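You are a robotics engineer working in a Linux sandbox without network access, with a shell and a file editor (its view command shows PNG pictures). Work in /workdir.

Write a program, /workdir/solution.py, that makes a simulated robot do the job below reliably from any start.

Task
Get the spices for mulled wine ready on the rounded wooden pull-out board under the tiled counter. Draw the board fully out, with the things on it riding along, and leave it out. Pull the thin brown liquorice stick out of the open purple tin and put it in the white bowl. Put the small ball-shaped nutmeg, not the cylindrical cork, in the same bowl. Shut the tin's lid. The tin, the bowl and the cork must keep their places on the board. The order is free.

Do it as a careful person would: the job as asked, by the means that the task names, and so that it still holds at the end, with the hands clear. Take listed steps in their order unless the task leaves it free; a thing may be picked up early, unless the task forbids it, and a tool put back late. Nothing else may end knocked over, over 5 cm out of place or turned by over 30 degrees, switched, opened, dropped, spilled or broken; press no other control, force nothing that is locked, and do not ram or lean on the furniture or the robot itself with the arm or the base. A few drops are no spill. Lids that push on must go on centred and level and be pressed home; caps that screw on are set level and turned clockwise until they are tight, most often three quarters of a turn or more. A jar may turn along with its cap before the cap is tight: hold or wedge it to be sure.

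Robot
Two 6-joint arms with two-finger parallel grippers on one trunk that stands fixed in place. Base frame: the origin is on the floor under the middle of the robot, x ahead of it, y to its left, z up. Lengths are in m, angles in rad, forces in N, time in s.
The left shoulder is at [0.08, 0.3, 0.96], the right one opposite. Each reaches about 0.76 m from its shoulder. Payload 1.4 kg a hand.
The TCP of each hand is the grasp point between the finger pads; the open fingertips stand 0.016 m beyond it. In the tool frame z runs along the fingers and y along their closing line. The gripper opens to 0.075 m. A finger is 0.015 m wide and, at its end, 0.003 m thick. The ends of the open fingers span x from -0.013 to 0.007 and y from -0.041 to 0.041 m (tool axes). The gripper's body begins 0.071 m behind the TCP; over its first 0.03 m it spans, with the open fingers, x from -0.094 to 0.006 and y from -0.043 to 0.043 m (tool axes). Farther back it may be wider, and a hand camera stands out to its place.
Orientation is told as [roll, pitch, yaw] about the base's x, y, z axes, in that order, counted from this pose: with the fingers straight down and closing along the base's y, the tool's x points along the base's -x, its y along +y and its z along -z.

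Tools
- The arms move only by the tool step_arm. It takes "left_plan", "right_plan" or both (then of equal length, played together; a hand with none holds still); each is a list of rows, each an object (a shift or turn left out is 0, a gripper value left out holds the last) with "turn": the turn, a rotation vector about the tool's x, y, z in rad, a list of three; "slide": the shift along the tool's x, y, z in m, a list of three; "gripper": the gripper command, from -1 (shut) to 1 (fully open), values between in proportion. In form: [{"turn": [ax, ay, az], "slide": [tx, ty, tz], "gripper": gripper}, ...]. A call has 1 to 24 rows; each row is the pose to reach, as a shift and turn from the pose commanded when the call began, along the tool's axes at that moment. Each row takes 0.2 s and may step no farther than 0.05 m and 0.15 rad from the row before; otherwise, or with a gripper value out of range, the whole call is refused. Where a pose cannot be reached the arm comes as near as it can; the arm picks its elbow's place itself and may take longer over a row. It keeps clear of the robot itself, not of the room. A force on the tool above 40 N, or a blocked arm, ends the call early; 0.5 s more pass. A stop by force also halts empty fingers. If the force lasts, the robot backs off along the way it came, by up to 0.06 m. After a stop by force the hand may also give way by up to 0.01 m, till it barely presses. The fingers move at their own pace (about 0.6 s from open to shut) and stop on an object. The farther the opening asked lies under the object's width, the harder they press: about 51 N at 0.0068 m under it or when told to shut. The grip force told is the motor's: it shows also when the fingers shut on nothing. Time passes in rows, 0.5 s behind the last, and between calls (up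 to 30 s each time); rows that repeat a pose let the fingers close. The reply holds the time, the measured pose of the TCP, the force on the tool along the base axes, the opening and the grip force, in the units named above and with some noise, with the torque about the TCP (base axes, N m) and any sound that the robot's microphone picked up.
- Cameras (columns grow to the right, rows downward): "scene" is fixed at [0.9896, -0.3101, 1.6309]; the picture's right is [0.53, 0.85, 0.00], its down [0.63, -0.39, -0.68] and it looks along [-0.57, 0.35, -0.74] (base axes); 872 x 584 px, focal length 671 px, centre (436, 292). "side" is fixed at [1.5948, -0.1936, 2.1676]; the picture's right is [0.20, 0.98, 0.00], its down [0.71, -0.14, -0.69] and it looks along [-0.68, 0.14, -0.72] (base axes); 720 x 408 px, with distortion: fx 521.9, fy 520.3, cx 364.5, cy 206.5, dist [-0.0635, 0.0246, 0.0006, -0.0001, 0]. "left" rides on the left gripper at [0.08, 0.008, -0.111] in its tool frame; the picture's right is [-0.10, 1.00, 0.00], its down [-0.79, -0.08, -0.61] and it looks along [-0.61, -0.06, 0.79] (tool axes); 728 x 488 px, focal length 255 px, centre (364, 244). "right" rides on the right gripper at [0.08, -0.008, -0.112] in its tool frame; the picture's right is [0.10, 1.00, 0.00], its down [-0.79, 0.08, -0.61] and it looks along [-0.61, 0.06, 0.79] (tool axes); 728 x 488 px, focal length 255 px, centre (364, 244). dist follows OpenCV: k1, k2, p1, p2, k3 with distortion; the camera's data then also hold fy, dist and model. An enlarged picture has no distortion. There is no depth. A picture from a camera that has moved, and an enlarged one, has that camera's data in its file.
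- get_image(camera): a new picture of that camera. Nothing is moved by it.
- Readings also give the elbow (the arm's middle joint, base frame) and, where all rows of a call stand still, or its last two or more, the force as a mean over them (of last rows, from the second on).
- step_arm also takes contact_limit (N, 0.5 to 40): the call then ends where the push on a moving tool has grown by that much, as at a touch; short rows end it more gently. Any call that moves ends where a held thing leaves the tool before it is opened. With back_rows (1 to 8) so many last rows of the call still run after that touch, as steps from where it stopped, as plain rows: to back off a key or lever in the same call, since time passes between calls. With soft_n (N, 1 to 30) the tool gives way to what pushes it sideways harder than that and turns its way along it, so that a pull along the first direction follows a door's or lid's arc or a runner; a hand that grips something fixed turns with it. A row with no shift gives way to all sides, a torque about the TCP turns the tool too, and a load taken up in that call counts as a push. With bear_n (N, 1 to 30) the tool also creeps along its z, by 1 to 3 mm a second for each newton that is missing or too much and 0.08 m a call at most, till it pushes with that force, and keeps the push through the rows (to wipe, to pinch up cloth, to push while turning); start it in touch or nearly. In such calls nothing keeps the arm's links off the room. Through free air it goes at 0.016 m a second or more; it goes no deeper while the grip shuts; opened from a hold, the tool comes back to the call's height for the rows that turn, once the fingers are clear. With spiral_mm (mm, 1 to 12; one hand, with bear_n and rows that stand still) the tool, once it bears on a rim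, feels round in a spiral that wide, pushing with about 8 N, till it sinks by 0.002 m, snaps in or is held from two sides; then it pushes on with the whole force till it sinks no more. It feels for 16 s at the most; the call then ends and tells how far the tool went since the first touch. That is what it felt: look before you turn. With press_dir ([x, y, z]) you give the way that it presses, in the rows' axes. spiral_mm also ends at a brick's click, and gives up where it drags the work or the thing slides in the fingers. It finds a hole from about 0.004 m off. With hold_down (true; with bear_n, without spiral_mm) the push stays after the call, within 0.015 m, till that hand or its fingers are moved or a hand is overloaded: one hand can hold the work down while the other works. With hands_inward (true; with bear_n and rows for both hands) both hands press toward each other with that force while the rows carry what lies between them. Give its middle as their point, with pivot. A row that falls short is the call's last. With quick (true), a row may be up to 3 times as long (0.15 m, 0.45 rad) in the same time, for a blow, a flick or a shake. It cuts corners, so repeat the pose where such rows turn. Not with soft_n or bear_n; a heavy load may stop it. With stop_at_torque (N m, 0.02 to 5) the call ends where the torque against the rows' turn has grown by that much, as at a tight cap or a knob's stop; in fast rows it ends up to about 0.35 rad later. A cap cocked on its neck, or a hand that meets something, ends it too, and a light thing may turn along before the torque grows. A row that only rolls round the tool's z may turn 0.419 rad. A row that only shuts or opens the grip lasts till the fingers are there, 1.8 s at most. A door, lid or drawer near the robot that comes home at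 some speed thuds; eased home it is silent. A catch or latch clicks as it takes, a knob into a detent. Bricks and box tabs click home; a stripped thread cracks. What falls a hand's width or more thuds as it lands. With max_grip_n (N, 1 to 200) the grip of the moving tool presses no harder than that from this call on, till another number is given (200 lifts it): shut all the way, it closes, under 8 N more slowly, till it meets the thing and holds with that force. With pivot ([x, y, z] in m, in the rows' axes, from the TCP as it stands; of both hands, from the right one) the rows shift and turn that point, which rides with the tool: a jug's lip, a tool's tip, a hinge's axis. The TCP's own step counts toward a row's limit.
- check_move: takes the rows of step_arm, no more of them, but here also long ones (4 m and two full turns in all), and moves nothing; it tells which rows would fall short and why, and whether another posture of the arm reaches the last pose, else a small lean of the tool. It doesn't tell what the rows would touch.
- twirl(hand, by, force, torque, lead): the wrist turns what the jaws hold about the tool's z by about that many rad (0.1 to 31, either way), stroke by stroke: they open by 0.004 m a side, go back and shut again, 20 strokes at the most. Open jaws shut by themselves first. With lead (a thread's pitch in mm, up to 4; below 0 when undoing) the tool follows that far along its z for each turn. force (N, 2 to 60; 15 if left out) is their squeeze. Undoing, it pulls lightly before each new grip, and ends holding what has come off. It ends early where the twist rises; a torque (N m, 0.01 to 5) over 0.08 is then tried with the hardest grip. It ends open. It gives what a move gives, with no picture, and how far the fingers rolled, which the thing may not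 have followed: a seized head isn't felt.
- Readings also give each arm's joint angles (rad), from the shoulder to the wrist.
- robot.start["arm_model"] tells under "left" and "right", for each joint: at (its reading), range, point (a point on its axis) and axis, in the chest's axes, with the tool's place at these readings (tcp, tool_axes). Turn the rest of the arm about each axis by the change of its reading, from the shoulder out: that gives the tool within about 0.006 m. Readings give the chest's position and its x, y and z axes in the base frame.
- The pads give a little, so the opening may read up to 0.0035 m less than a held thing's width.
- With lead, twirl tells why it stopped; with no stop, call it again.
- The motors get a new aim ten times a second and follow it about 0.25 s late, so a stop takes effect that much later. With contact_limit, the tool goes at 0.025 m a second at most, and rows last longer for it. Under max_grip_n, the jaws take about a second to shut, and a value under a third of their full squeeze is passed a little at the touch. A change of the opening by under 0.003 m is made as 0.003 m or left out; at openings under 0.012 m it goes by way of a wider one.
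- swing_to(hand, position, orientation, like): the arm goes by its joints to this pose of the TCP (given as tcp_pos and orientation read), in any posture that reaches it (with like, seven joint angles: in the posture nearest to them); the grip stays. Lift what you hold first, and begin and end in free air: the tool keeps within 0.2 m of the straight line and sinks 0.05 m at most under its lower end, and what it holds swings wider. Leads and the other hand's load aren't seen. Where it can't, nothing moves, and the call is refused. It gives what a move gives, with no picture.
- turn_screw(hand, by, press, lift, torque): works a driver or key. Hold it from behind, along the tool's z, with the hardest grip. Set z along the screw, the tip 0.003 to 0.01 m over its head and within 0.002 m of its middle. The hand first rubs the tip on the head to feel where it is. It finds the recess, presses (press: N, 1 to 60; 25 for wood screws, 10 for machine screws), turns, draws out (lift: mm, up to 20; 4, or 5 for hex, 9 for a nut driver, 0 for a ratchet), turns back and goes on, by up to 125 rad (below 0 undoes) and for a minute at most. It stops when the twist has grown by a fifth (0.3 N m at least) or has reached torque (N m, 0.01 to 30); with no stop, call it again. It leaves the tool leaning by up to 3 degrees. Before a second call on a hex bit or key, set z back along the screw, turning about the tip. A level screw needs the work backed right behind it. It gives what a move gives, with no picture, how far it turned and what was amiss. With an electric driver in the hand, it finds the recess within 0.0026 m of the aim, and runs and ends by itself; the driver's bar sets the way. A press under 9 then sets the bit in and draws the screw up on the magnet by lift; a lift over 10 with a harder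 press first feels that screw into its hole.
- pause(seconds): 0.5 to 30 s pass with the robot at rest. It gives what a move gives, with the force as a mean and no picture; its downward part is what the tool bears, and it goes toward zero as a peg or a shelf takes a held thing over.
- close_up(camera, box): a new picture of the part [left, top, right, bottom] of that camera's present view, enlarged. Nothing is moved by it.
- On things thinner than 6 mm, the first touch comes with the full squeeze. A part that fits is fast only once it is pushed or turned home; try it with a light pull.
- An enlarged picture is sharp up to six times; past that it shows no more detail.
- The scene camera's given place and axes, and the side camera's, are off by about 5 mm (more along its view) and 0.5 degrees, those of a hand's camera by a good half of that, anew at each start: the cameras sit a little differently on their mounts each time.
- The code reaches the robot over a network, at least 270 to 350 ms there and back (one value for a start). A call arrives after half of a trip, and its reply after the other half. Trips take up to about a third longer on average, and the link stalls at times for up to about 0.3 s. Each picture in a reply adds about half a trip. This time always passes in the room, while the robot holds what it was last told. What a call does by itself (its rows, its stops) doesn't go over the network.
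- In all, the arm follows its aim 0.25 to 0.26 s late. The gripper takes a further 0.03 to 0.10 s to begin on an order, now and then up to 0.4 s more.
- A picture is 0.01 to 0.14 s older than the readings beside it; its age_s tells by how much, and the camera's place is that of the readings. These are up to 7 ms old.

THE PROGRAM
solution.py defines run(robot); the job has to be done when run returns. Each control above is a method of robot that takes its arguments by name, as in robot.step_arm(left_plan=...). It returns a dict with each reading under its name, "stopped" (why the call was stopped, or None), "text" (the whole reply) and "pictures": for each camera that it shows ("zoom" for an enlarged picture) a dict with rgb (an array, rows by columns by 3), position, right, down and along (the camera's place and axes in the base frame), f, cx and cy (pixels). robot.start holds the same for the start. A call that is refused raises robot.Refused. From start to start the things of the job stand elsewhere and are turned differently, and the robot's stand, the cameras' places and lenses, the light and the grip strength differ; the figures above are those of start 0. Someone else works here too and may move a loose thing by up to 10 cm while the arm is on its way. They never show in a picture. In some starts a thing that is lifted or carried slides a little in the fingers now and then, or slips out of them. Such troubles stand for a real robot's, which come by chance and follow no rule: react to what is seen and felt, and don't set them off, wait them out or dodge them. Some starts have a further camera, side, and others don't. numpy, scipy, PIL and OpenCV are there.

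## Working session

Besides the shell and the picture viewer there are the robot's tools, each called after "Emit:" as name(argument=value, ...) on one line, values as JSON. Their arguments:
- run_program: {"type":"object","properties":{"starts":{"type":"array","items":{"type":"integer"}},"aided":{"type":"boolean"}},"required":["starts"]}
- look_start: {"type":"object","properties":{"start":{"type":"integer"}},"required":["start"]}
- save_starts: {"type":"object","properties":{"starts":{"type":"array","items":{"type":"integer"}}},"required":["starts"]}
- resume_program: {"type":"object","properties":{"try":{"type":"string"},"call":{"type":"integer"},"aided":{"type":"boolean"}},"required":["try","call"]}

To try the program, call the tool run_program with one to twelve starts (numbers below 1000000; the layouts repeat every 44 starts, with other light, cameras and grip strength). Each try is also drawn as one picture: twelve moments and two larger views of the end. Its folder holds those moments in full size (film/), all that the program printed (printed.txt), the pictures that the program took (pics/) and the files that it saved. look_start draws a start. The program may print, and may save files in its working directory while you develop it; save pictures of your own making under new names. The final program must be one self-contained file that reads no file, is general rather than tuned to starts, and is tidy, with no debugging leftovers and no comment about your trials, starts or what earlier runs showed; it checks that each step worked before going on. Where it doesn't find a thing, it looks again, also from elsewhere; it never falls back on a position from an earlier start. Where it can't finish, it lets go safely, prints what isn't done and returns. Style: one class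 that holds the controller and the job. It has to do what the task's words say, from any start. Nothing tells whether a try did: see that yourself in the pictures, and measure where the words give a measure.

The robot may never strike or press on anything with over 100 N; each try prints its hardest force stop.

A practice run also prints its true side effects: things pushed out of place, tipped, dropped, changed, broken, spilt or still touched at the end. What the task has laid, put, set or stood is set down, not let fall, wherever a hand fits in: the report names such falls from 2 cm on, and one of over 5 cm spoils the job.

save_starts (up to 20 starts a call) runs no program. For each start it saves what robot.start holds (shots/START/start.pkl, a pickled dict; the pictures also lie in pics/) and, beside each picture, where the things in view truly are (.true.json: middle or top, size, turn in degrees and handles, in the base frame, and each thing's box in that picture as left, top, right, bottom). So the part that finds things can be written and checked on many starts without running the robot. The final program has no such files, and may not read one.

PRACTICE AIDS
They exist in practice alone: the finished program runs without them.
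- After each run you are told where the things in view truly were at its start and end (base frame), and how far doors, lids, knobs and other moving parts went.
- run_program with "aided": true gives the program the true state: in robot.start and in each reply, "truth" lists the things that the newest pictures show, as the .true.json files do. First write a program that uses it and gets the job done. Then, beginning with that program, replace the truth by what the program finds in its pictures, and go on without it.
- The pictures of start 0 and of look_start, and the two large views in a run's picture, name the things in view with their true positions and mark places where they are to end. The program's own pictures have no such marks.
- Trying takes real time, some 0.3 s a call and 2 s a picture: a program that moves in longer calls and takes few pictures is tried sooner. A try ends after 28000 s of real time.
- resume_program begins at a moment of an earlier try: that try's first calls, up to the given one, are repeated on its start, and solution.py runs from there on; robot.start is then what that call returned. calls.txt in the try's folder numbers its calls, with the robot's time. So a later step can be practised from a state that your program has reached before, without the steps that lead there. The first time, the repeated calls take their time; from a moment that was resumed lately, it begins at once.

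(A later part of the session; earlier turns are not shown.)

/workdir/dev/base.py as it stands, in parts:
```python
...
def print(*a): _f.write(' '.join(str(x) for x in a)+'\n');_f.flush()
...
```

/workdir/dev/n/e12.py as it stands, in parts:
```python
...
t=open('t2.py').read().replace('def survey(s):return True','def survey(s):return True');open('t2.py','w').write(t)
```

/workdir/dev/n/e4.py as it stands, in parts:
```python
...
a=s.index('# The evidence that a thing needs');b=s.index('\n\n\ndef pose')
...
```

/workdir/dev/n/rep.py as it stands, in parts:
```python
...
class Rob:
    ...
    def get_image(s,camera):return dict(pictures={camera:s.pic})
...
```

View /workdir/runs/073_start338/film.png

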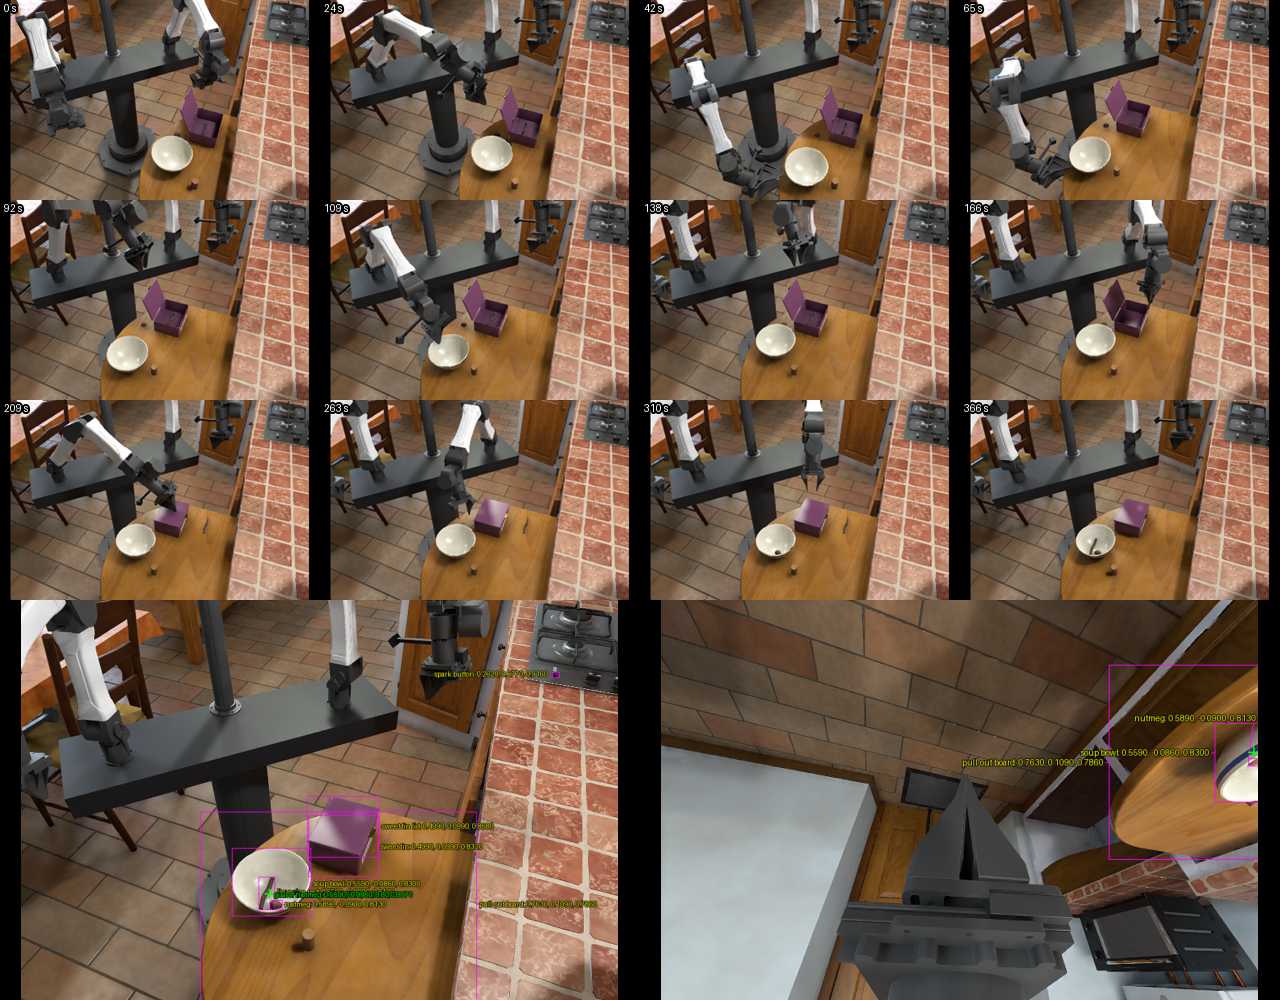

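Emit:
run_program(starts=[344,345,346,347,348,349,350,351,352,353,354,355])

```text
start 344: the program ran to its end; ended at 344 s after 203 calls; force stops 0; side effects: none; picture: runs/074_start344/film.png
truly, at the start (base frame, m): pull-out board middle [0.834, 0.179, 0.786], slid to 0.05 (shut 0.0, open 0.2); liquorice root middle [0.644, 0.149, 0.809], turned -45.0 degrees; soup bowl middle [0.732, -0.047, 0.83], turned -45.0 degrees; nutmeg middle [0.576, 0.057, 0.809], turned -146.0 degrees; sweet tin lid middle [0.593, 0.098, 0.918], turned to 110.0 degrees (shut 0.0, open 110.0); sweet tin middle [0.648, 0.153, 0.832], turned 135.0 degrees
truly, at the end (base frame, m): pull-out board middle [0.728, 0.073, 0.786], slid to 0.1999 (shut 0.0, open 0.2); liquorice root middle [0.628, -0.147, 0.817], turned 34.0 degrees; soup bowl middle [0.626, -0.153, 0.83], turned -45.0 degrees; nutmeg middle [0.642, -0.155, 0.813], turned -142.0 degrees; sweet tin lid middle [0.545, 0.05, 0.868], turned to -0.0 degrees (shut 0.0, open 110.0); spark button middle [0.226, 0.841, 0.916], slid to -0.0 (shut 0.0, open 0.004)
truly, parts that move: pull-out board slides from 0 (shut) to 200 (open) mm: 50 at the start, 50 to 200 on the way, 199.9 at the end; sweet tin lid turns from 0 (shut) to 110 (open) degrees: 110 at the start, -0 to 110 on the way, -0 at the end; spark button slides from 0 (shut) to 4 (open) mm: -0 at the start, -0 to -0 on the way, -0 at the end
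Done.

start 345: the program ran to its end; ended at 324 s after 180 calls; force stops 0; side effects: none; picture: runs/074_start345/film.png
truly, at the start (base frame, m): pull-out board middle [0.799, 0.144, 0.786], slid to 0.05 (shut 0.0, open 0.2); liquorice root middle [0.526, 0.132, 0.809], turned -45.0 degrees; soup bowl middle [0.623, -0.104, 0.83], turned -45.0 degrees; nutmeg middle [0.479, 0.038, 0.809], turned 23.0 degrees; sweet tin lid middle [0.475, 0.08, 0.918], turned to 110.0 degrees (shut 0.0, open 110.0); sweet tin middle [0.53, 0.135, 0.832], turned 135.0 degrees; cork middle [0.721, -0.028, 0.821], turned -45.0 degrees
truly, at the end (base frame, m): pull-out board middle [0.693, 0.038, 0.786], slid to 0.2 (shut 0.0, open 0.2); liquorice root middle [0.511, -0.201, 0.819], turned -133.0 degrees; soup bowl middle [0.517, -0.21, 0.83], turned -45.0 degrees; nutmeg middle [0.523, -0.21, 0.813], turned 49.0 degrees; sweet tin lid middle [0.424, 0.029, 0.868], turned to -0.0 degrees (shut 0.0, open 110.0); spark button middle [0.191, 0.806, 0.916], slid to -0.0 (shut 0.0, open 0.004); sweet tin middle [0.424, 0.029, 0.832], turned 135.0 degrees
truly, parts that move: pull-out board slides from 0 (shut) to 200 (open) mm: 50 at the start, 50 to 200 on the way, 200 at the end; sweet tin lid turns from 0 (shut) to 110 (open) degrees: 110 at the start, -0 to 110 on the way, -0 at the end; spark button slides from 0 (shut) to 4 (open) mm: -0 at the start, -0 to -0 on the way, -0 at the end
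Done.

start 346: the program ran to its end; ended at 233 s after 143 calls; force stops 0; side effects: none; picture: runs/074_start346/film.png
truly, at the start (base frame, m): pull-out board middle [0.799, 0.144, 0.786], slid to 0.05 (shut 0.0, open 0.2); liquorice root middle [0.598, 0.06, 0.809], turned -45.0 degrees; soup bowl middle [0.658, -0.122, 0.83], turned -126.0 degrees; nutmeg middle [0.566, -0.054, 0.809], turned -54.0 degrees; sweet tin lid middle [0.546, 0.009, 0.918], turned to 110.0 degrees (shut 0.0, open 110.0); sweet tin middle [0.601, 0.064, 0.832], turned 135.0 degrees; cork middle [0.792, -0.099, 0.821], turned -45.0 degrees
truly, at the end (base frame, m): pull-out board middle [0.693, 0.038, 0.786], slid to 0.1999 (shut 0.0, open 0.2); liquorice root middle [0.547, -0.22, 0.816], turned -21.0 degrees; soup bowl middle [0.551, -0.222, 0.83], turned -128.0 degrees; nutmeg middle [0.542, -0.24, 0.813], turned -26.0 degrees; sweet tin lid middle [0.498, -0.04, 0.868], turned to -0.0 degrees (shut 0.0, open 110.0); spark button middle [0.191, 0.806, 0.916], slid to -0.0 (shut 0.0, open 0.004); small burner knob middle [0.259, 0.874, 0.917], turned to 0.0 degrees (shut 0.0, open 160.0)
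truly, parts that move: pull-out board slides from 0 (shut) to 200 (open) mm: 50 at the start, 50 to 200 on the way, 199.9 at the end; sweet tin lid turns from 0 (shut) to 110 (open) degrees: 110 at the start, -0 to 110 on the way, -0 at the end; spark button slides from 0 (shut) to 4 (open) mm: -0 at the start, -0 to -0 on the way, -0 at the end; small burner knob turns from 0 (shut) to 160 (open) degrees: 0 at the start, 0 to 0 on the way, 0 at the end
Done.

start 347: the program ran to its end; ended at 261 s after 157 calls; force stops 0; side effects: none; picture: runs/074_start347/film.png
truly, at the start (base frame, m): pull-out board middle [0.834, 0.179, 0.786], slid to 0.05 (shut 0.0, open 0.2); liquorice root middle [0.644, 0.149, 0.809], turned -45.0 degrees; soup bowl middle [0.62, -0.047, 0.83], turned -63.0 degrees; nutmeg middle [0.504, 0.117, 0.809], turned 120.0 degrees; sweet tin lid middle [0.593, 0.098, 0.918], turned to 110.0 degrees (shut 0.0, open 110.0); sweet tin middle [0.648, 0.153, 0.832], turned 135.0 degrees
truly, at the end (base frame, m): pull-out board middle [0.728, 0.073, 0.786], slid to 0.2 (shut 0.0, open 0.2); liquorice root middle [0.512, -0.162, 0.818], turned -45.0 degrees; soup bowl middle [0.514, -0.153, 0.83], turned -63.0 degrees; nutmeg middle [0.528, -0.132, 0.813], turned 24.0 degrees; sweet tin lid middle [0.542, 0.047, 0.868], turned to -0.0 degrees (shut 0.0, open 110.0); spark button middle [0.226, 0.841, 0.916], slid to -0.0 (shut 0.0, open 0.004)
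truly, parts that move: pull-out board slides from 0 (shut) to 200 (open) mm: 50 at the start, 50 to 200 on the way, 200 at the end; sweet tin lid turns from 0 (shut) to 110 (open) degrees: 110 at the start, 0 to 110 on the way, -0 at the end; spark button slides from 0 (shut) to 4 (open) mm: -0 at the start, -0 to -0 on the way, -0 at the end
Done.

start 348: the program ran to its end; ended at 249 s after 145 calls; force stops 0; side effects: none; picture: runs/074_start348/film.png
truly, at the start (base frame, m): pull-out board middle [0.834, 0.109, 0.786], slid to 0.05 (shut 0.0, open 0.2); liquorice root middle [0.584, 0.074, 0.809], turned -45.0 degrees; soup bowl middle [0.663, -0.128, 0.83], turned 131.0 degrees; nutmeg middle [0.492, 0.019, 0.809], turned -40.0 degrees; sweet tin lid middle [0.533, 0.022, 0.918], turned to 110.0 degrees (shut 0.0, open 110.0); sweet tin middle [0.588, 0.077, 0.832], turned 135.0 degrees; cork middle [0.779, -0.086, 0.821], turned -45.0 degrees
truly, at the end (base frame, m): pull-out board middle [0.728, 0.003, 0.786], slid to 0.1999 (shut 0.0, open 0.2); liquorice root middle [0.557, -0.238, 0.817], turned -14.0 degrees; soup bowl middle [0.556, -0.234, 0.83], turned 131.0 degrees; nutmeg middle [0.558, -0.217, 0.813], turned -26.0 degrees; sweet tin lid middle [0.483, -0.028, 0.868], turned to -0.0 degrees (shut 0.0, open 110.0); spark button middle [0.226, 0.771, 0.916], slid to -0.0 (shut 0.0, open 0.004); small burner knob middle [0.294, 0.839, 0.917], turned to 0.0 degrees (shut 0.0, open 160.0)
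truly, parts that move: pull-out board slides from 0 (shut) to 200 (open) mm: 50 at the start, 50 to 200 on the way, 199.9 at the end; sweet tin lid turns from 0 (shut) to 110 (open) degrees: 110 at the start, -0 to 110 on the way, -0 at the end; spark button slides from 0 (shut) to 4 (open) mm: -0 at the start, -0 to -0 on the way, -0 at the end; small burner knob turns from 0 (shut) to 160 (open) degrees: 0 at the start, 0 to 0 on the way, 0 at the end
Done.

start 349: the program ran to its end; ended at 271 s after 159 calls; force stops 0; side effects: none; picture: runs/074_start349/film.png
truly, at the start (base frame, m): pull-out board middle [0.869, 0.215, 0.786], slid to 0.05 (shut 0.0, open 0.2); liquorice root middle [0.585, 0.214, 0.809], turned -45.0 degrees; soup bowl middle [0.692, -0.001, 0.83], turned 140.0 degrees; nutmeg middle [0.525, 0.134, 0.809], turned -62.0 degrees; sweet tin lid middle [0.533, 0.163, 0.918], turned to 110.0 degrees (shut 0.0, open 110.0); sweet tin middle [0.588, 0.218, 0.832], turned 135.0 degrees
truly, at the end (base frame, m): pull-out board middle [0.763, 0.109, 0.786], slid to 0.2 (shut 0.0, open 0.2); liquorice root middle [0.561, -0.113, 0.818], turned -29.0 degrees; soup bowl middle [0.575, -0.106, 0.83], turned 134.0 degrees; nutmeg middle [0.586, -0.095, 0.813], turned -109.0 degrees; sweet tin lid middle [0.486, 0.112, 0.868], turned to -0.0 degrees (shut 0.0, open 110.0); sweet tin middle [0.485, 0.112, 0.832], turned 135.0 degrees
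truly, parts that move: pull-out board slides from 0 (shut) to 200 (open) mm: 50 at the start, 50 to 200 on the way, 200 at the end; sweet tin lid turns from 0 (shut) to 110 (open) degrees: 110 at the start, -0 to 110 on the way, -0 at the end; spark button slides from 0 (shut) to 4 (open) mm: -0 at the start, -0 to -0 on the way, -0 at the end
Done.

start 350: the program ran to its end; ended at 310 s after 177 calls; force stops 0; side effects: none; picture: runs/074_start350/film.png
truly, at the start (base frame, m): pull-out board middle [0.693, 0.179, 0.786], slid to 0.05 (shut 0.0, open 0.2); liquorice root middle [0.512, 0.158, 0.809], turned -45.0 degrees; soup bowl middle [0.564, -0.057, 0.83], turned -135.0 degrees; nutmeg middle [0.436, 0.06, 0.809], turned 31.0 degrees; sweet tin lid middle [0.461, 0.107, 0.918], turned to 110.0 degrees (shut 0.0, open 110.0); sweet tin middle [0.515, 0.162, 0.832], turned 135.0 degrees; cork middle [0.706, -0.001, 0.821], turned -45.0 degrees
truly, at the end (base frame, m): pull-out board middle [0.587, 0.073, 0.786], slid to 0.1998 (shut 0.0, open 0.2); liquorice root middle [0.458, -0.166, 0.817], turned -96.0 degrees; soup bowl middle [0.458, -0.163, 0.83], turned -135.0 degrees; nutmeg middle [0.434, -0.161, 0.813], turned 28.0 degrees; sweet tin lid middle [0.41, 0.055, 0.868], turned to -0.0 degrees (shut 0.0, open 110.0); sweet tin middle [0.41, 0.055, 0.832], turned 134.0 degrees
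truly, parts that move: pull-out board slides from 0 (shut) to 200 (open) mm: 50 at the start, 50 to 200 on the way, 199.8 at the end; sweet tin lid turns from 0 (shut) to 110 (open) degrees: 110 at the start, -0 to 110 on the way, -0 at the end
the right hand doesn't hold the stick
Done.

start 351: the program ran to its end; ended at 302 s after 181 calls; force stops 0; side effects: none; picture: runs/074_start351/film.png
truly, at the start (base frame, m): pull-out board middle [0.799, 0.144, 0.786], slid to 0.05 (shut 0.0, open 0.2); liquorice root middle [0.528, 0.13, 0.809], turned -45.0 degrees; soup bowl middle [0.611, -0.075, 0.83], turned -44.0 degrees; nutmeg middle [0.479, 0.064, 0.809], turned -141.0 degrees; sweet tin lid middle [0.476, 0.079, 0.918], turned to 110.0 degrees (shut 0.0, open 110.0); sweet tin middle [0.531, 0.134, 0.832], turned 135.0 degrees; cork middle [0.722, -0.029, 0.821], turned -45.0 degrees
truly, at the end (base frame, m): pull-out board middle [0.693, 0.038, 0.786], slid to 0.1999 (shut 0.0, open 0.2); liquorice root middle [0.514, -0.172, 0.818], turned -18.0 degrees; soup bowl middle [0.505, -0.181, 0.83], turned -44.0 degrees; nutmeg middle [0.505, -0.189, 0.813], turned -134.0 degrees; sweet tin lid middle [0.426, 0.028, 0.868], turned to -0.0 degrees (shut 0.0, open 110.0); spark button middle [0.191, 0.806, 0.916], slid to -0.0 (shut 0.0, open 0.004)
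truly, parts that move: pull-out board slides from 0 (shut) to 200 (open) mm: 50 at the start, 50 to 200 on the way, 199.9 at the end; sweet tin lid turns from 0 (shut) to 110 (open) degrees: 110 at the start, -0 to 110 on the way, -0 at the end; spark button slides from 0 (shut) to 4 (open) mm: -0 at the start, -0 to -0 on the way, -0 at the end; small burner knob turns from 0 (shut) to 160 (open) degrees: 0 at the start, 0 to 0 on the way, 0 at the end
Done.

start 352: the program ran to its end; ended at 309 s after 174 calls; force stops 0; side effects: none; picture: runs/074_start352/film.png
truly, at the start (base frame, m): pull-out board middle [0.799, 0.215, 0.786], slid to 0.05 (shut 0.0, open 0.2); liquorice root middle [0.552, 0.176, 0.809], turned -45.0 degrees; soup bowl middle [0.656, -0.044, 0.83], turned -140.0 degrees; nutmeg middle [0.492, 0.091, 0.809], turned -161.0 degrees; sweet tin lid middle [0.501, 0.125, 0.918], turned to 110.0 degrees (shut 0.0, open 110.0); sweet tin middle [0.556, 0.18, 0.832], turned 135.0 degrees
truly, at the end (base frame, m): pull-out board middle [0.693, 0.109, 0.786], slid to 0.1999 (shut 0.0, open 0.2); liquorice root middle [0.542, -0.143, 0.817], turned 17.0 degrees; soup bowl middle [0.55, -0.15, 0.83], turned -140.0 degrees; nutmeg middle [0.545, -0.159, 0.813], turned -159.0 degrees; sweet tin lid middle [0.45, 0.074, 0.868], turned to -0.0 degrees (shut 0.0, open 110.0); sweet tin middle [0.45, 0.074, 0.832], turned 135.0 degrees
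truly, parts that move: pull-out board slides from 0 (shut) to 200 (open) mm: 50 at the start, 50 to 200 on the way, 199.9 at the end; sweet tin lid turns from 0 (shut) to 110 (open) degrees: 110 at the start, -0 to 110 on the way, -0 at the end; spark button slides from 0 (shut) to 4 (open) mm: -0 at the start, -0 to -0 on the way, -0 at the end
Done.

start 353: the program ran to its end; ended at 328 s after 191 calls; force stops 0; side effects: none; picture: runs/074_start353/film.png
truly, at the start (base frame, m): pull-out board middle [0.869, 0.215, 0.786], slid to 0.05 (shut 0.0, open 0.2); liquorice root middle [0.677, 0.122, 0.809], turned -45.0 degrees; soup bowl middle [0.716, -0.037, 0.83], turned -45.0 degrees; nutmeg middle [0.61, 0.026, 0.809], turned -13.0 degrees; sweet tin lid middle [0.626, 0.07, 0.918], turned to 110.0 degrees (shut 0.0, open 110.0); sweet tin middle [0.681, 0.125, 0.832], turned 135.0 degrees
truly, at the end (base frame, m): pull-out board middle [0.763, 0.109, 0.786], slid to 0.1999 (shut 0.0, open 0.2); liquorice root middle [0.614, -0.14, 0.818], turned -142.0 degrees; soup bowl middle [0.61, -0.144, 0.83], turned -45.0 degrees; nutmeg middle [0.638, -0.144, 0.813], turned -8.0 degrees; sweet tin lid middle [0.583, 0.02, 0.868], turned to -0.0 degrees (shut 0.0, open 110.0); spark button middle [0.262, 0.877, 0.916], slid to -0.0 (shut 0.0, open 0.004)
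truly, parts that move: pull-out board slides from 0 (shut) to 200 (open) mm: 50 at the start, 50 to 200 on the way, 199.9 at the end; sweet tin lid turns from 0 (shut) to 110 (open) degrees: 110 at the start, -0 to 110 on the way, -0 at the end; spark button slides from 0 (shut) to 4 (open) mm: -0 at the start, -0 to -0 on the way, -0 at the end
Done.

start 354: the program ran to its end; ended at 258 s after 155 calls; force stops 0; side effects: none; picture: runs/074_start354/film.png
truly, at the start (base frame, m): pull-out board middle [0.799, 0.215, 0.786], slid to 0.05 (shut 0.0, open 0.2); liquorice root middle [0.537, 0.191, 0.809], turned -45.0 degrees; soup bowl middle [0.6, -0.006, 0.83], turned -34.0 degrees; nutmeg middle [0.463, 0.105, 0.809], turned 59.0 degrees; sweet tin lid middle [0.486, 0.14, 0.918], turned to 110.0 degrees (shut 0.0, open 110.0); sweet tin middle [0.541, 0.194, 0.832], turned 135.0 degrees; cork middle [0.732, 0.032, 0.821], turned -45.0 degrees
truly, at the end (base frame, m): pull-out board middle [0.693, 0.109, 0.786], slid to 0.1999 (shut 0.0, open 0.2); liquorice root middle [0.49, -0.103, 0.817], turned -37.0 degrees; soup bowl middle [0.492, -0.108, 0.83], turned -35.0 degrees; nutmeg middle [0.479, -0.116, 0.813], turned 98.0 degrees; sweet tin lid middle [0.438, 0.089, 0.868], turned to -0.0 degrees (shut 0.0, open 110.0); sweet tin middle [0.438, 0.089, 0.832], turned 135.0 degrees; spark button middle [0.191, 0.877, 0.916], slid to -0.0 (shut 0.0, open 0.004)
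truly, parts that move: pull-out board slides from 0 (shut) to 200 (open) mm: 50 at the start, 50 to 200 on the way, 199.9 at the end; sweet tin lid turns from 0 (shut) to 110 (open) degrees: 110 at the start, -0 to 110 on the way, -0 at the end; spark button slides from 0 (shut) to 4 (open) mm: -0 at the start, -0 to -0 on the way, -0 at the end
Done.

start 355: the program ran to its end; ended at 317 s after 185 calls; force stops 0; side effects: none; picture: runs/074_start355/film.png
truly, at the start (base frame, m): pull-out board middle [0.905, 0.179, 0.786], slid to 0.05 (shut 0.0, open 0.2); liquorice root middle [0.704, 0.138, 0.809], turned -45.0 degrees; soup bowl middle [0.77, -0.084, 0.83], turned 51.0 degrees; nutmeg middle [0.646, 0.064, 0.809], turned -57.0 degrees; sweet tin lid middle [0.652, 0.087, 0.918], turned to 110.0 degrees (shut 0.0, open 110.0); sweet tin middle [0.707, 0.141, 0.832], turned 135.0 degrees
truly, at the end (base frame, m): pull-out board middle [0.799, 0.073, 0.786], slid to 0.1999 (shut 0.0, open 0.2); liquorice root middle [0.645, -0.204, 0.822], turned -16.0 degrees; soup bowl middle [0.652, -0.189, 0.83], turned 53.0 degrees; nutmeg middle [0.654, -0.193, 0.813], turned -103.0 degrees; sweet tin lid middle [0.603, 0.036, 0.868], turned to -0.0 degrees (shut 0.0, open 110.0)
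truly, parts that move: pull-out board slides from 0 (shut) to 200 (open) mm: 50 at the start, 50 to 200 on the way, 199.9 at the end; sweet tin lid turns from 0 (shut) to 110 (open) degrees: 110 at the start, -0 to 110 on the way, -0 at the end; spark button slides from 0 (shut) to 4 (open) mm: -0 at the start, -0 to -0 on the way, -0 at the end
Done.
```

Emit:
run_program(starts=[356,357,358,359,360,361,362,363,364,365])

```text
start 356: the program ran to its end; ended at 349 s after 210 calls; force stops 0; side effects: none; picture: runs/075_start356/film.png
truly, at the start (base frame, m): pull-out board middle [0.834, 0.179, 0.786], slid to 0.05 (shut 0.0, open 0.2); liquorice root middle [0.658, 0.071, 0.809], turned -45.0 degrees; soup bowl middle [0.697, -0.088, 0.83], turned -45.0 degrees; nutmeg middle [0.525, 0.083, 0.809], turned 130.0 degrees; sweet tin lid middle [0.606, 0.019, 0.918], turned to 110.0 degrees (shut 0.0, open 110.0); sweet tin middle [0.661, 0.074, 0.832], turned 135.0 degrees
truly, at the end (base frame, m): pull-out board middle [0.728, 0.073, 0.786], slid to 0.1999 (shut 0.0, open 0.2); liquorice root middle [0.585, -0.206, 0.818], turned -161.0 degrees; soup bowl middle [0.587, -0.193, 0.83], turned -46.0 degrees; nutmeg middle [0.582, -0.19, 0.813], turned 135.0 degrees; sweet tin lid middle [0.556, -0.031, 0.868], turned to -0.0 degrees (shut 0.0, open 110.0)
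truly, parts that move: pull-out board slides from 0 (shut) to 200 (open) mm: 50 at the start, 50 to 200 on the way, 199.9 at the end; sweet tin lid turns from 0 (shut) to 110 (open) degrees: 110 at the start, -0 to 110 on the way, -0 at the end; spark button slides from 0 (shut) to 4 (open) mm: -0 at the start, -0 to -0 on the way, -0 at the end
Done.

start 357: the program ran to its end; ended at 266 s after 164 calls; force stops 0; side effects: none; picture: runs/075_start357/film.png
truly, at the start (base frame, m): pull-out board middle [0.799, 0.144, 0.786], slid to 0.05 (shut 0.0, open 0.2); liquorice root middle [0.543, 0.115, 0.809], turned -45.0 degrees; soup bowl middle [0.617, -0.08, 0.83], turned -37.0 degrees; nutmeg middle [0.461, 0.036, 0.809], turned 19.0 degrees; sweet tin lid middle [0.492, 0.063, 0.918], turned to 110.0 degrees (shut 0.0, open 110.0); sweet tin middle [0.547, 0.118, 0.832], turned 135.0 degrees; cork middle [0.738, -0.045, 0.821], turned -45.0 degrees
truly, at the end (base frame, m): pull-out board middle [0.693, 0.038, 0.786], slid to 0.1998 (shut 0.0, open 0.2); liquorice root middle [0.509, -0.186, 0.818], turned -10.0 degrees; soup bowl middle [0.511, -0.186, 0.83], turned -37.0 degrees; nutmeg middle [0.513, -0.162, 0.813], turned -63.0 degrees; sweet tin lid middle [0.444, 0.015, 0.868], turned to -0.0 degrees (shut 0.0, open 110.0); spark button middle [0.191, 0.806, 0.916], slid to -0.0 (shut 0.0, open 0.004); small burner knob middle [0.259, 0.874, 0.917], turned to 0.0 degrees (shut 0.0, open 160.0)
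truly, parts that move: pull-out board slides from 0 (shut) to 200 (open) mm: 50 at the start, 50 to 200 on the way, 199.8 at the end; sweet tin lid turns from 0 (shut) to 110 (open) degrees: 110 at the start, -0 to 110 on the way, -0 at the end; spark button slides from 0 (shut) to 4 (open) mm: -0 at the start, -0 to -0 on the way, -0 at the end; small burner knob turns from 0 (shut) to 160 (open) degrees: 0 at the start, 0 to 0 on the way, 0 at the end
Done.

start 358: the program ran to its end; ended at 313 s after 182 calls; force stops 0; side effects: none; picture: runs/075_start358/film.png
truly, at the start (base frame, m): pull-out board middle [0.834, 0.179, 0.786], slid to 0.05 (shut 0.0, open 0.2); liquorice root middle [0.663, 0.065, 0.809], turned -45.0 degrees; soup bowl middle [0.702, -0.094, 0.83], turned -45.0 degrees; nutmeg middle [0.613, -0.006, 0.809], turned -123.0 degrees; sweet tin lid middle [0.612, 0.014, 0.918], turned to 110.0 degrees (shut 0.0, open 110.0); sweet tin middle [0.667, 0.069, 0.832], turned 135.0 degrees
truly, at the end (base frame, m): pull-out board middle [0.728, 0.073, 0.786], slid to 0.1999 (shut 0.0, open 0.2); liquorice root middle [0.587, -0.192, 0.819], turned -167.0 degrees; soup bowl middle [0.596, -0.2, 0.83], turned -45.0 degrees; nutmeg middle [0.601, -0.203, 0.813], turned -158.0 degrees; sweet tin lid middle [0.562, -0.037, 0.868], turned to -0.0 degrees (shut 0.0, open 110.0); spark button middle [0.226, 0.841, 0.916], slid to -0.0 (shut 0.0, open 0.004)
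truly, parts that move: pull-out board slides from 0 (shut) to 200 (open) mm: 50 at the start, 50 to 200 on the way, 199.9 at the end; sweet tin lid turns from 0 (shut) to 110 (open) degrees: 110 at the start, -0 to 110 on the way, -0 at the end; spark button slides from 0 (shut) to 4 (open) mm: -0 at the start, -0 to -0 on the way, -0 at the end
Done.

start 359: the program ran to its end; ended at 421 s after 236 calls; force stops 0; side effects: none; picture: runs/075_start359/film.png
truly, at the start (base frame, m): pull-out board middle [0.905, 0.179, 0.786], slid to 0.05 (shut 0.0, open 0.2); liquorice root middle [0.625, 0.174, 0.809], turned -45.0 degrees; soup bowl middle [0.732, -0.069, 0.83], turned 46.0 degrees; nutmeg middle [0.556, 0.094, 0.809], turned 109.0 degrees; sweet tin lid middle [0.574, 0.123, 0.918], turned to 110.0 degrees (shut 0.0, open 110.0); sweet tin middle [0.629, 0.177, 0.832], turned 135.0 degrees
truly, at the end (base frame, m): pull-out board middle [0.799, 0.073, 0.786], slid to 0.1998 (shut 0.0, open 0.2); liquorice root middle [0.62, -0.184, 0.817], turned -4.0 degrees; soup bowl middle [0.626, -0.175, 0.83], turned 46.0 degrees; nutmeg middle [0.63, -0.166, 0.813], turned 33.0 degrees; sweet tin lid middle [0.526, 0.073, 0.868], turned to -0.0 degrees (shut 0.0, open 110.0); spark button middle [0.297, 0.841, 0.916], slid to -0.0 (shut 0.0, open 0.004)
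truly, parts that move: pull-out board slides from 0 (shut) to 200 (open) mm: 50 at the start, 50 to 200 on the way, 199.8 at the end; sweet tin lid turns from 0 (shut) to 110 (open) degrees: 110 at the start, -0 to 110 on the way, -0 at the end; spark button slides from 0 (shut) to 4 (open) mm: -0 at the start, -0 to -0 on the way, -0 at the end
the left hand doesn't hold the stick
Done.

start 360: the program ran to its end; ended at 314 s after 179 calls; force stops 0; side effects: none; picture: runs/075_start360/film.png
truly, at the start (base frame, m): pull-out board middle [0.799, 0.215, 0.786], slid to 0.05 (shut 0.0, open 0.2); liquorice root middle [0.635, 0.093, 0.809], turned -45.0 degrees; soup bowl middle [0.674, -0.066, 0.83], turned -45.0 degrees; nutmeg middle [0.498, 0.1, 0.809], turned -132.0 degrees; sweet tin lid middle [0.584, 0.042, 0.918], turned to 110.0 degrees (shut 0.0, open 110.0); sweet tin middle [0.639, 0.097, 0.832], turned 135.0 degrees
truly, at the end (base frame, m): pull-out board middle [0.693, 0.109, 0.786], slid to 0.1999 (shut 0.0, open 0.2); liquorice root middle [0.561, -0.189, 0.82], turned -171.0 degrees; soup bowl middle [0.567, -0.172, 0.83], turned -45.0 degrees; nutmeg middle [0.569, -0.173, 0.813], turned -136.0 degrees; sweet tin lid middle [0.536, -0.01, 0.868], turned to -0.0 degrees (shut 0.0, open 110.0)
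truly, parts that move: pull-out board slides from 0 (shut) to 200 (open) mm: 50 at the start, 50 to 200 on the way, 199.9 at the end; sweet tin lid turns from 0 (shut) to 110 (open) degrees: 110 at the start, -0 to 110 on the way, -0 at the end
Done.

start 361: the program ran to its end; ended at 363 s after 205 calls; force stops 0; side effects: none; picture: runs/075_start361/film.png
truly, at the start (base frame, m): pull-out board middle [0.834, 0.179, 0.786], slid to 0.05 (shut 0.0, open 0.2); liquorice root middle [0.569, 0.159, 0.809], turned -45.0 degrees; soup bowl middle [0.641, -0.048, 0.83], turned 41.0 degrees; nutmeg middle [0.535, 0.078, 0.809], turned -46.0 degrees; sweet tin lid middle [0.518, 0.108, 0.918], turned to 110.0 degrees (shut 0.0, open 110.0); sweet tin middle [0.573, 0.163, 0.832], turned 135.0 degrees
truly, at the end (base frame, m): pull-out board middle [0.728, 0.073, 0.786], slid to 0.1999 (shut 0.0, open 0.2); liquorice root middle [0.527, -0.198, 0.84], turned -127.0 degrees; soup bowl middle [0.534, -0.154, 0.83], turned 42.0 degrees; nutmeg middle [0.533, -0.161, 0.813], turned -49.0 degrees; sweet tin lid middle [0.468, 0.057, 0.868], turned to -0.0 degrees (shut 0.0, open 110.0); spark button middle [0.226, 0.841, 0.916], slid to -0.0 (shut 0.0, open 0.004)
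truly, parts that move: pull-out board slides from 0 (shut) to 200 (open) mm: 50 at the start, 50 to 200 on the way, 199.9 at the end; sweet tin lid turns from 0 (shut) to 110 (open) degrees: 110 at the start, -0 to 110 on the way, -0 at the end; spark button slides from 0 (shut) to 4 (open) mm: -0 at the start, -0 to -0 on the way, -0 at the end
Done.

start 362: the program ran to its end; ended at 233 s after 143 calls; force stops 0; side effects: none; picture: runs/075_start362/film.png
truly, at the start (base frame, m): pull-out board middle [0.834, 0.109, 0.786], slid to 0.05 (shut 0.0, open 0.2); liquorice root middle [0.593, 0.065, 0.809], turned -45.0 degrees; soup bowl middle [0.657, -0.131, 0.83], turned 122.0 degrees; nutmeg middle [0.491, 0.026, 0.809], turned 95.0 degrees; sweet tin lid middle [0.541, 0.014, 0.918], turned to 110.0 degrees (shut 0.0, open 110.0); sweet tin middle [0.596, 0.069, 0.832], turned 135.0 degrees; cork middle [0.787, -0.094, 0.821], turned -45.0 degrees
truly, at the end (base frame, m): pull-out board middle [0.728, 0.003, 0.786], slid to 0.1999 (shut 0.0, open 0.2); liquorice root middle [0.546, -0.236, 0.817], turned -20.0 degrees; soup bowl middle [0.551, -0.237, 0.83], turned 122.0 degrees; nutmeg middle [0.567, -0.214, 0.813], turned 125.0 degrees; sweet tin lid middle [0.494, -0.035, 0.868], turned to -0.0 degrees (shut 0.0, open 110.0); spark button middle [0.226, 0.771, 0.916], slid to -0.0 (shut 0.0, open 0.004); small burner knob middle [0.294, 0.839, 0.917], turned to 0.0 degrees (shut 0.0, open 160.0)
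truly, parts that move: pull-out board slides from 0 (shut) to 200 (open) mm: 50 at the start, 50 to 200 on the way, 199.9 at the end; sweet tin lid turns from 0 (shut) to 110 (open) degrees: 110 at the start, -0 to 110 on the way, -0 at the end; spark button slides from 0 (shut) to 4 (open) mm: -0 at the start, -0 to -0 on the way, -0 at the end; small burner knob turns from 0 (shut) to 160 (open) degrees: 0 at the start, 0 to 0 on the way, 0 at the end
Done.

start 363: the program ran to its end; ended at 253 s after 148 calls; force stops 0; side effects: none; picture: runs/075_start363/film.png
truly, at the start (base frame, m): pull-out board middle [0.763, 0.179, 0.786], slid to 0.05 (shut 0.0, open 0.2); liquorice root middle [0.566, 0.091, 0.809], turned -45.0 degrees; soup bowl middle [0.605, -0.068, 0.83], turned -45.0 degrees; nutmeg middle [0.476, 0.043, 0.809], turned 128.0 degrees; sweet tin lid middle [0.515, 0.04, 0.918], turned to 110.0 degrees (shut 0.0, open 110.0); sweet tin middle [0.57, 0.095, 0.832], turned 135.0 degrees; cork middle [0.761, -0.068, 0.821], turned -45.0 degrees
truly, at the end (base frame, m): pull-out board middle [0.657, 0.073, 0.786], slid to 0.1999 (shut 0.0, open 0.2); liquorice root middle [0.496, -0.177, 0.816], turned 30.0 degrees; soup bowl middle [0.499, -0.174, 0.83], turned -45.0 degrees; nutmeg middle [0.482, -0.153, 0.813], turned 30.0 degrees; sweet tin lid middle [0.465, -0.011, 0.868], turned to -0.0 degrees (shut 0.0, open 110.0)
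truly, parts that move: pull-out board slides from 0 (shut) to 200 (open) mm: 50 at the start, 50 to 200 on the way, 199.9 at the end; sweet tin lid turns from 0 (shut) to 110 (open) degrees: 110 at the start, -0 to 110 on the way, -0 at the end; spark button slides from 0 (shut) to 4 (open) mm: -0 at the start, -0 to -0 on the way, -0 at the end
Done.

start 364: the program ran to its end; ended at 306 s after 173 calls; force stops 0; side effects: none; picture: runs/075_start364/film.png
truly, at the start (base frame, m): pull-out board middle [0.834, 0.179, 0.786], slid to 0.05 (shut 0.0, open 0.2); liquorice root middle [0.556, 0.173, 0.809], turned -45.0 degrees; soup bowl middle [0.626, -0.039, 0.83], turned 73.0 degrees; nutmeg middle [0.498, 0.079, 0.809], turned 158.0 degrees; sweet tin lid middle [0.504, 0.121, 0.918], turned to 110.0 degrees (shut 0.0, open 110.0); sweet tin middle [0.559, 0.176, 0.832], turned 135.0 degrees
truly, at the end (base frame, m): pull-out board middle [0.728, 0.073, 0.786], slid to 0.1999 (shut 0.0, open 0.2); liquorice root middle [0.535, -0.142, 0.819], turned -51.0 degrees; soup bowl middle [0.52, -0.145, 0.83], turned 73.0 degrees; nutmeg middle [0.517, -0.148, 0.813], turned 155.0 degrees; sweet tin lid middle [0.455, 0.071, 0.868], turned to -0.0 degrees (shut 0.0, open 110.0); spark button middle [0.226, 0.841, 0.916], slid to -0.0 (shut 0.0, open 0.004); sweet tin middle [0.455, 0.071, 0.832], turned 135.0 degrees
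truly, parts that move: pull-out board slides from 0 (shut) to 200 (open) mm: 50 at the start, 50 to 200 on the way, 199.9 at the end; sweet tin lid turns from 0 (shut) to 110 (open) degrees: 110 at the start, -0 to 110 on the way, -0 at the end; spark button slides from 0 (shut) to 4 (open) mm: -0 at the start, -0 to -0 on the way, -0 at the end
Done.

start 365: the program ran to its end; ended at 310 s after 184 calls; force stops 0; side effects: none; picture: runs/075_start365/film.png
truly, at the start (base frame, m): pull-out board middle [0.834, 0.179, 0.786], slid to 0.05 (shut 0.0, open 0.2); liquorice root middle [0.648, 0.08, 0.809], turned -45.0 degrees; soup bowl middle [0.708, -0.094, 0.83], turned 141.0 degrees; nutmeg middle [0.584, 0.026, 0.809], turned -57.0 degrees; sweet tin lid middle [0.597, 0.029, 0.918], turned to 110.0 degrees (shut 0.0, open 110.0); sweet tin middle [0.652, 0.083, 0.832], turned 135.0 degrees
truly, at the end (base frame, m): pull-out board middle [0.728, 0.073, 0.786], slid to 0.1999 (shut 0.0, open 0.2); liquorice root middle [0.602, -0.188, 0.818], turned -27.0 degrees; soup bowl middle [0.602, -0.2, 0.83], turned 141.0 degrees; nutmeg middle [0.596, -0.203, 0.813], turned -88.0 degrees; sweet tin lid middle [0.547, -0.022, 0.868], turned to -0.0 degrees (shut 0.0, open 110.0); spark button middle [0.226, 0.841, 0.916], slid to -0.0 (shut 0.0, open 0.004)
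truly, parts that move: pull-out board slides from 0 (shut) to 200 (open) mm: 50 at the start, 50 to 200 on the way, 199.9 at the end; sweet tin lid turns from 0 (shut) to 110 (open) degrees: 110 at the start, -0 to 110 on the way, -0 at the end; spark button slides from 0 (shut) to 4 (open) mm: -0 at the start, -0 to -0 on the way, -0 at the end
Done.
```

```bash
cd /workdir/runs/075_start361; ls film | tr '\n' ' '; ls pics | grep png | tail -12 | tr '\n' ' '; tail -42 calls.txt | tr '\n' ';'
```

```text
00_0s.png 01_23s.png 02_41s.png 03_61s.png 04_87s.png 05_104s.png 06_137s.png 07_166s.png 08_209s.png 09_260s.png 10_307s.png 11_363s.png 213_right.png 225_zoom.png 226_right.png 232_right.png 236_zoom.png 237_zoom.png 238_zoom.png 239_zoom.png 240_zoom.png 241_zoom.png 242_zoom.png 243_zoom.png 164 290.8 s step_arm;165 291.1 s get_image;166 296.1 s step_arm;167 298.4 s step_arm;168 300.6 s step_arm;169 302.9 s step_arm;170 305.2 s step_arm;171 307.3 s step_arm;172 307.6 s get_image;173 309.1 s step_arm;174 313.4 s step_arm;175 316.0 s step_arm;176 317.1 s step_arm;177 317.5 s get_image;178 319.8 s step_arm;179 320.8 s step_arm;180 322.1 s step_arm;181 325.0 s step_arm;182 326.9 s step_arm;183 329.0 s step_arm;184 330.3 s step_arm;185 334.3 s step_arm;186 336.8 s step_arm;187 338.9 s step_arm;188 339.3 s close_up;189 340.0 s get_image;190 341.9 s step_arm;191 343.6 s step_arm;192 344.9 s step_arm;193 347.0 s step_arm;194 347.3 s get_image;195 351.5 s step_arm;196 353.8 s step_arm;197 355.7 s step_arm;198 356.0 s close_up;199 357.0 s close_up;200 357.7 s close_up;201 358.4 s close_up;202 359.4 s close_up;203 360.4 s close_up;204 361.2 s close_up;205 362.3 s close_up;
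```

View /workdir/runs/075_start361/film.png

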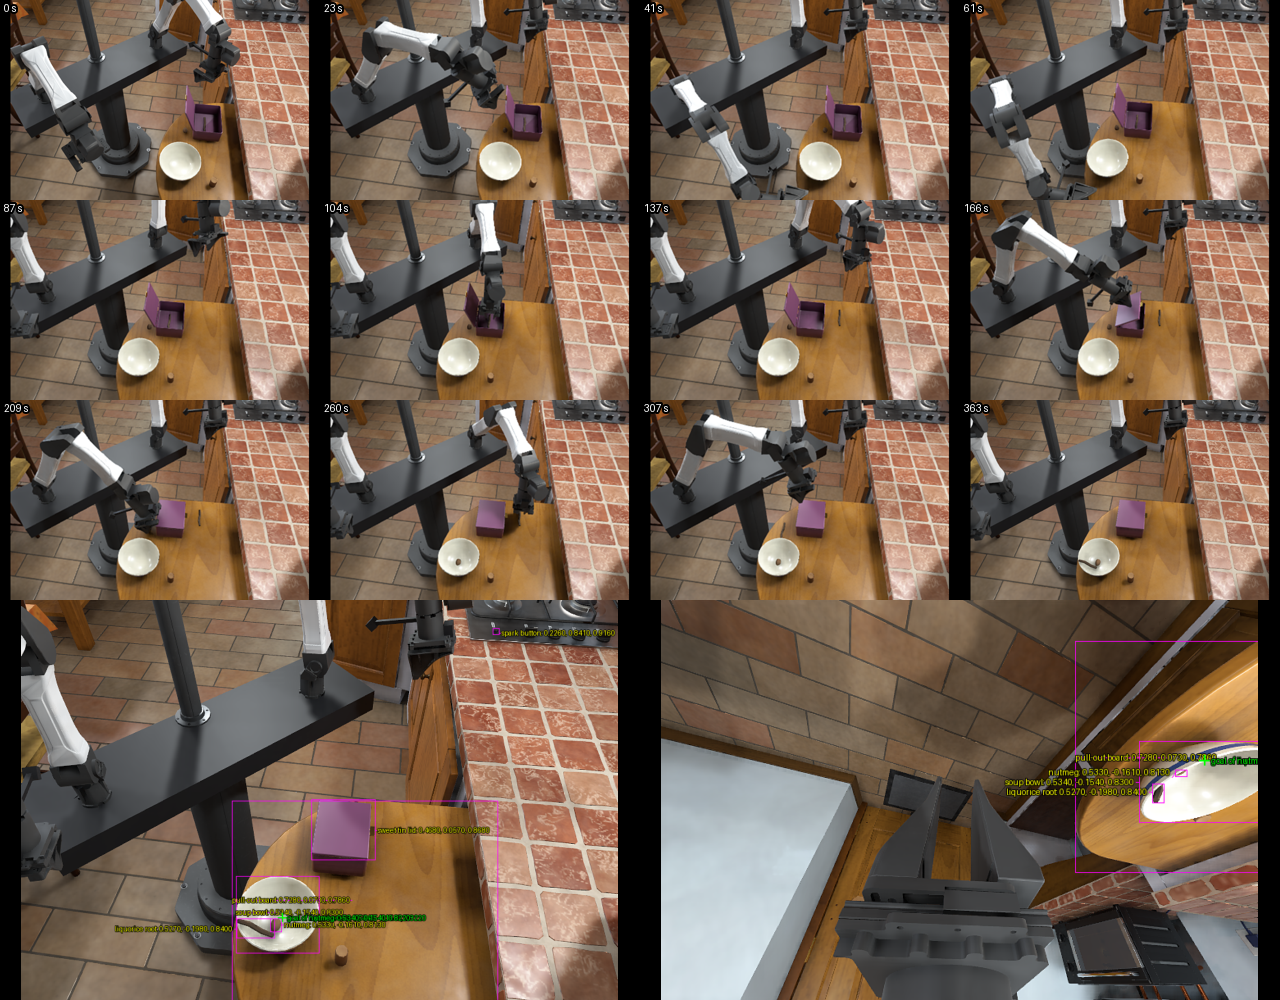

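```bash
cd /workdir/runs/075_start361/pics; python3 - <<'E'
import cv2,numpy as np
L=lambda f:cv2.resize(cv2.imread(f),(420,282))
cv2.imwrite('/workdir/dev/a.png',np.vstack([np.hstack([L('213_right.png'),L('225_zoom.png'),L('226_right.png')]),np.hstack([L('232_right.png'),L('236_zoom.png'),L('243_zoom.png')])]))
E
```

```text
(no output)
```

View /workdir/dev/a.png

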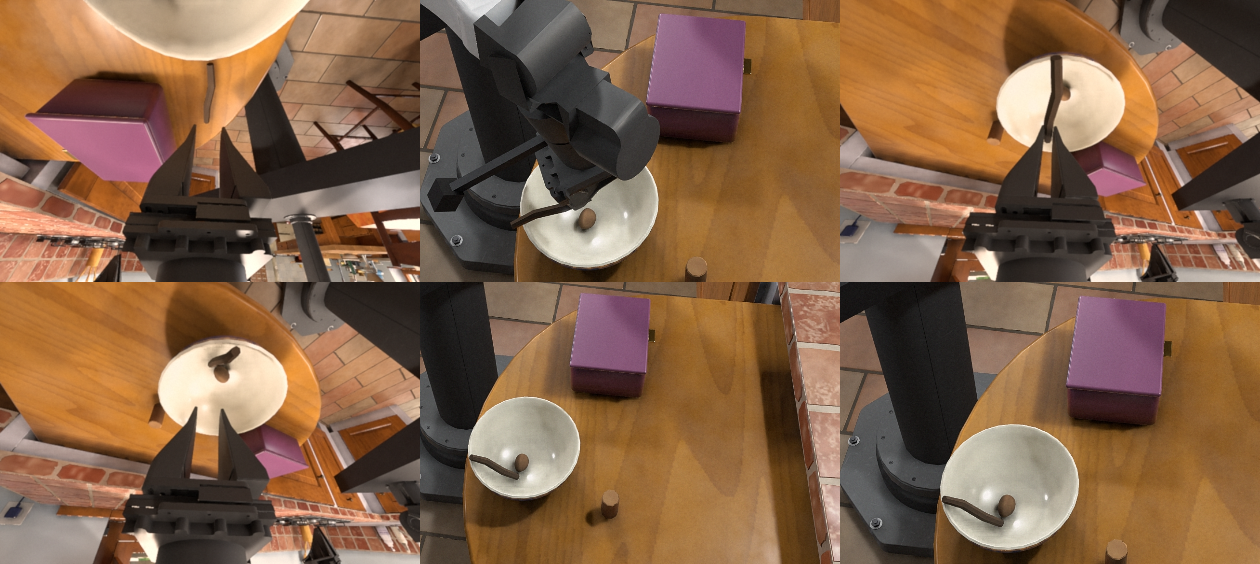

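```bash
cat > /workdir/solution.py <<'E'
import numpy as np
def run(robot):
    def tell(tag):
        o=robot.get_image(camera='right');t=o['truth'];t=t['things'] if isinstance(t,dict) else t
        print(tag,'tcp',np.round(o['right_tcp_pos'],3),np.round(o['right_orientation'],2),'w',o['right_gripper_width'],'F',o['right_force'],[(x['name'],x['centre'],x['yaw']) for x in t if x['name'] in('liquorice root','soup bowl')])
        return o
    o=tell('lowered')
    robot.step_arm(right_plan=[{'gripper':2*(o['right_gripper_width']+.014)/.075-1}],max_grip_n=200)
    tell('opened')
E
```

```text
(no output)
```

Emit:
resume_program(try="075_start361", call=191, aided=true)

```text
start 361: the program crashed; ended at 344 s after 1 calls; force stops 0; side effects: liquorice is still touched; picture: runs/076_start361/film.png
truly, at the start (base frame, m): pull-out board middle [0.834, 0.179, 0.786], slid to 0.05 (shut 0.0, open 0.2); liquorice root middle [0.569, 0.159, 0.809], turned -45.0 degrees; soup bowl middle [0.641, -0.048, 0.83], turned 41.0 degrees; nutmeg middle [0.535, 0.078, 0.809], turned -46.0 degrees; sweet tin lid middle [0.518, 0.108, 0.918], turned to 110.0 degrees (shut 0.0, open 110.0); sweet tin middle [0.573, 0.163, 0.832], turned 135.0 degrees
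truly, at the end (base frame, m): pull-out board middle [0.728, 0.073, 0.786], slid to 0.1999 (shut 0.0, open 0.2); liquorice root middle [0.539, -0.203, 0.852], turned -109.0 degrees; soup bowl middle [0.535, -0.16, 0.836], turned 42.0 degrees; nutmeg middle [0.533, -0.163, 0.817], turned -45.0 degrees; sweet tin lid middle [0.468, 0.057, 0.868], turned to -0.0 degrees (shut 0.0, open 110.0); cork middle [0.658, -0.106, 0.821], turned -45.0 degrees; sweet tin middle [0.468, 0.057, 0.832], turned 135.0 degrees; spark button middle [0.226, 0.841, 0.916], slid to -0.0 (shut 0.0, open 0.004)
truly, parts that move: pull-out board slides from 0 (shut) to 200 (open) mm: 50 at the start, 50 to 200 on the way, 199.9 at the end; sweet tin lid turns from 0 (shut) to 110 (open) degrees: 110 at the start, -0 to 110 on the way, -0 at the end; spark button slides from 0 (shut) to 4 (open) mm: -0 at the start, -0 to -0 on the way, -0 at the end
Traceback (most recent call last):
  File "solution.py", line 7, in run
    o=tell('lowered')
  File "solution.py", line 5, in tell
    print(tag,'tcp',np.round(o['right_tcp_pos'],3),np.round(o['right_orientation'],2),'w',o['right_gripper_width'],'F',o['right_force'],[(x['name'],x['centre'],x['yaw']) for x in t if x['name'] in('liquorice root','soup bowl')])
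                             ~^^^^^^^^^^^^^^^^^
KeyError: 'right_tcp_pos'
```

```bash
cp /workdir/dev/n/job_v17.py /workdir/solution.py; ls -d /workdir/runs/07[6-9]*
```

```text
/workdir/runs/076_start361
```

```bash
cat > /workdir/solution.py <<'E'
def run(robot):
    print({k:robot.start.get(k) for k in('right_tcp_pos','right_orientation','right_gripper_width')})
E
```

```text
(no output)
```

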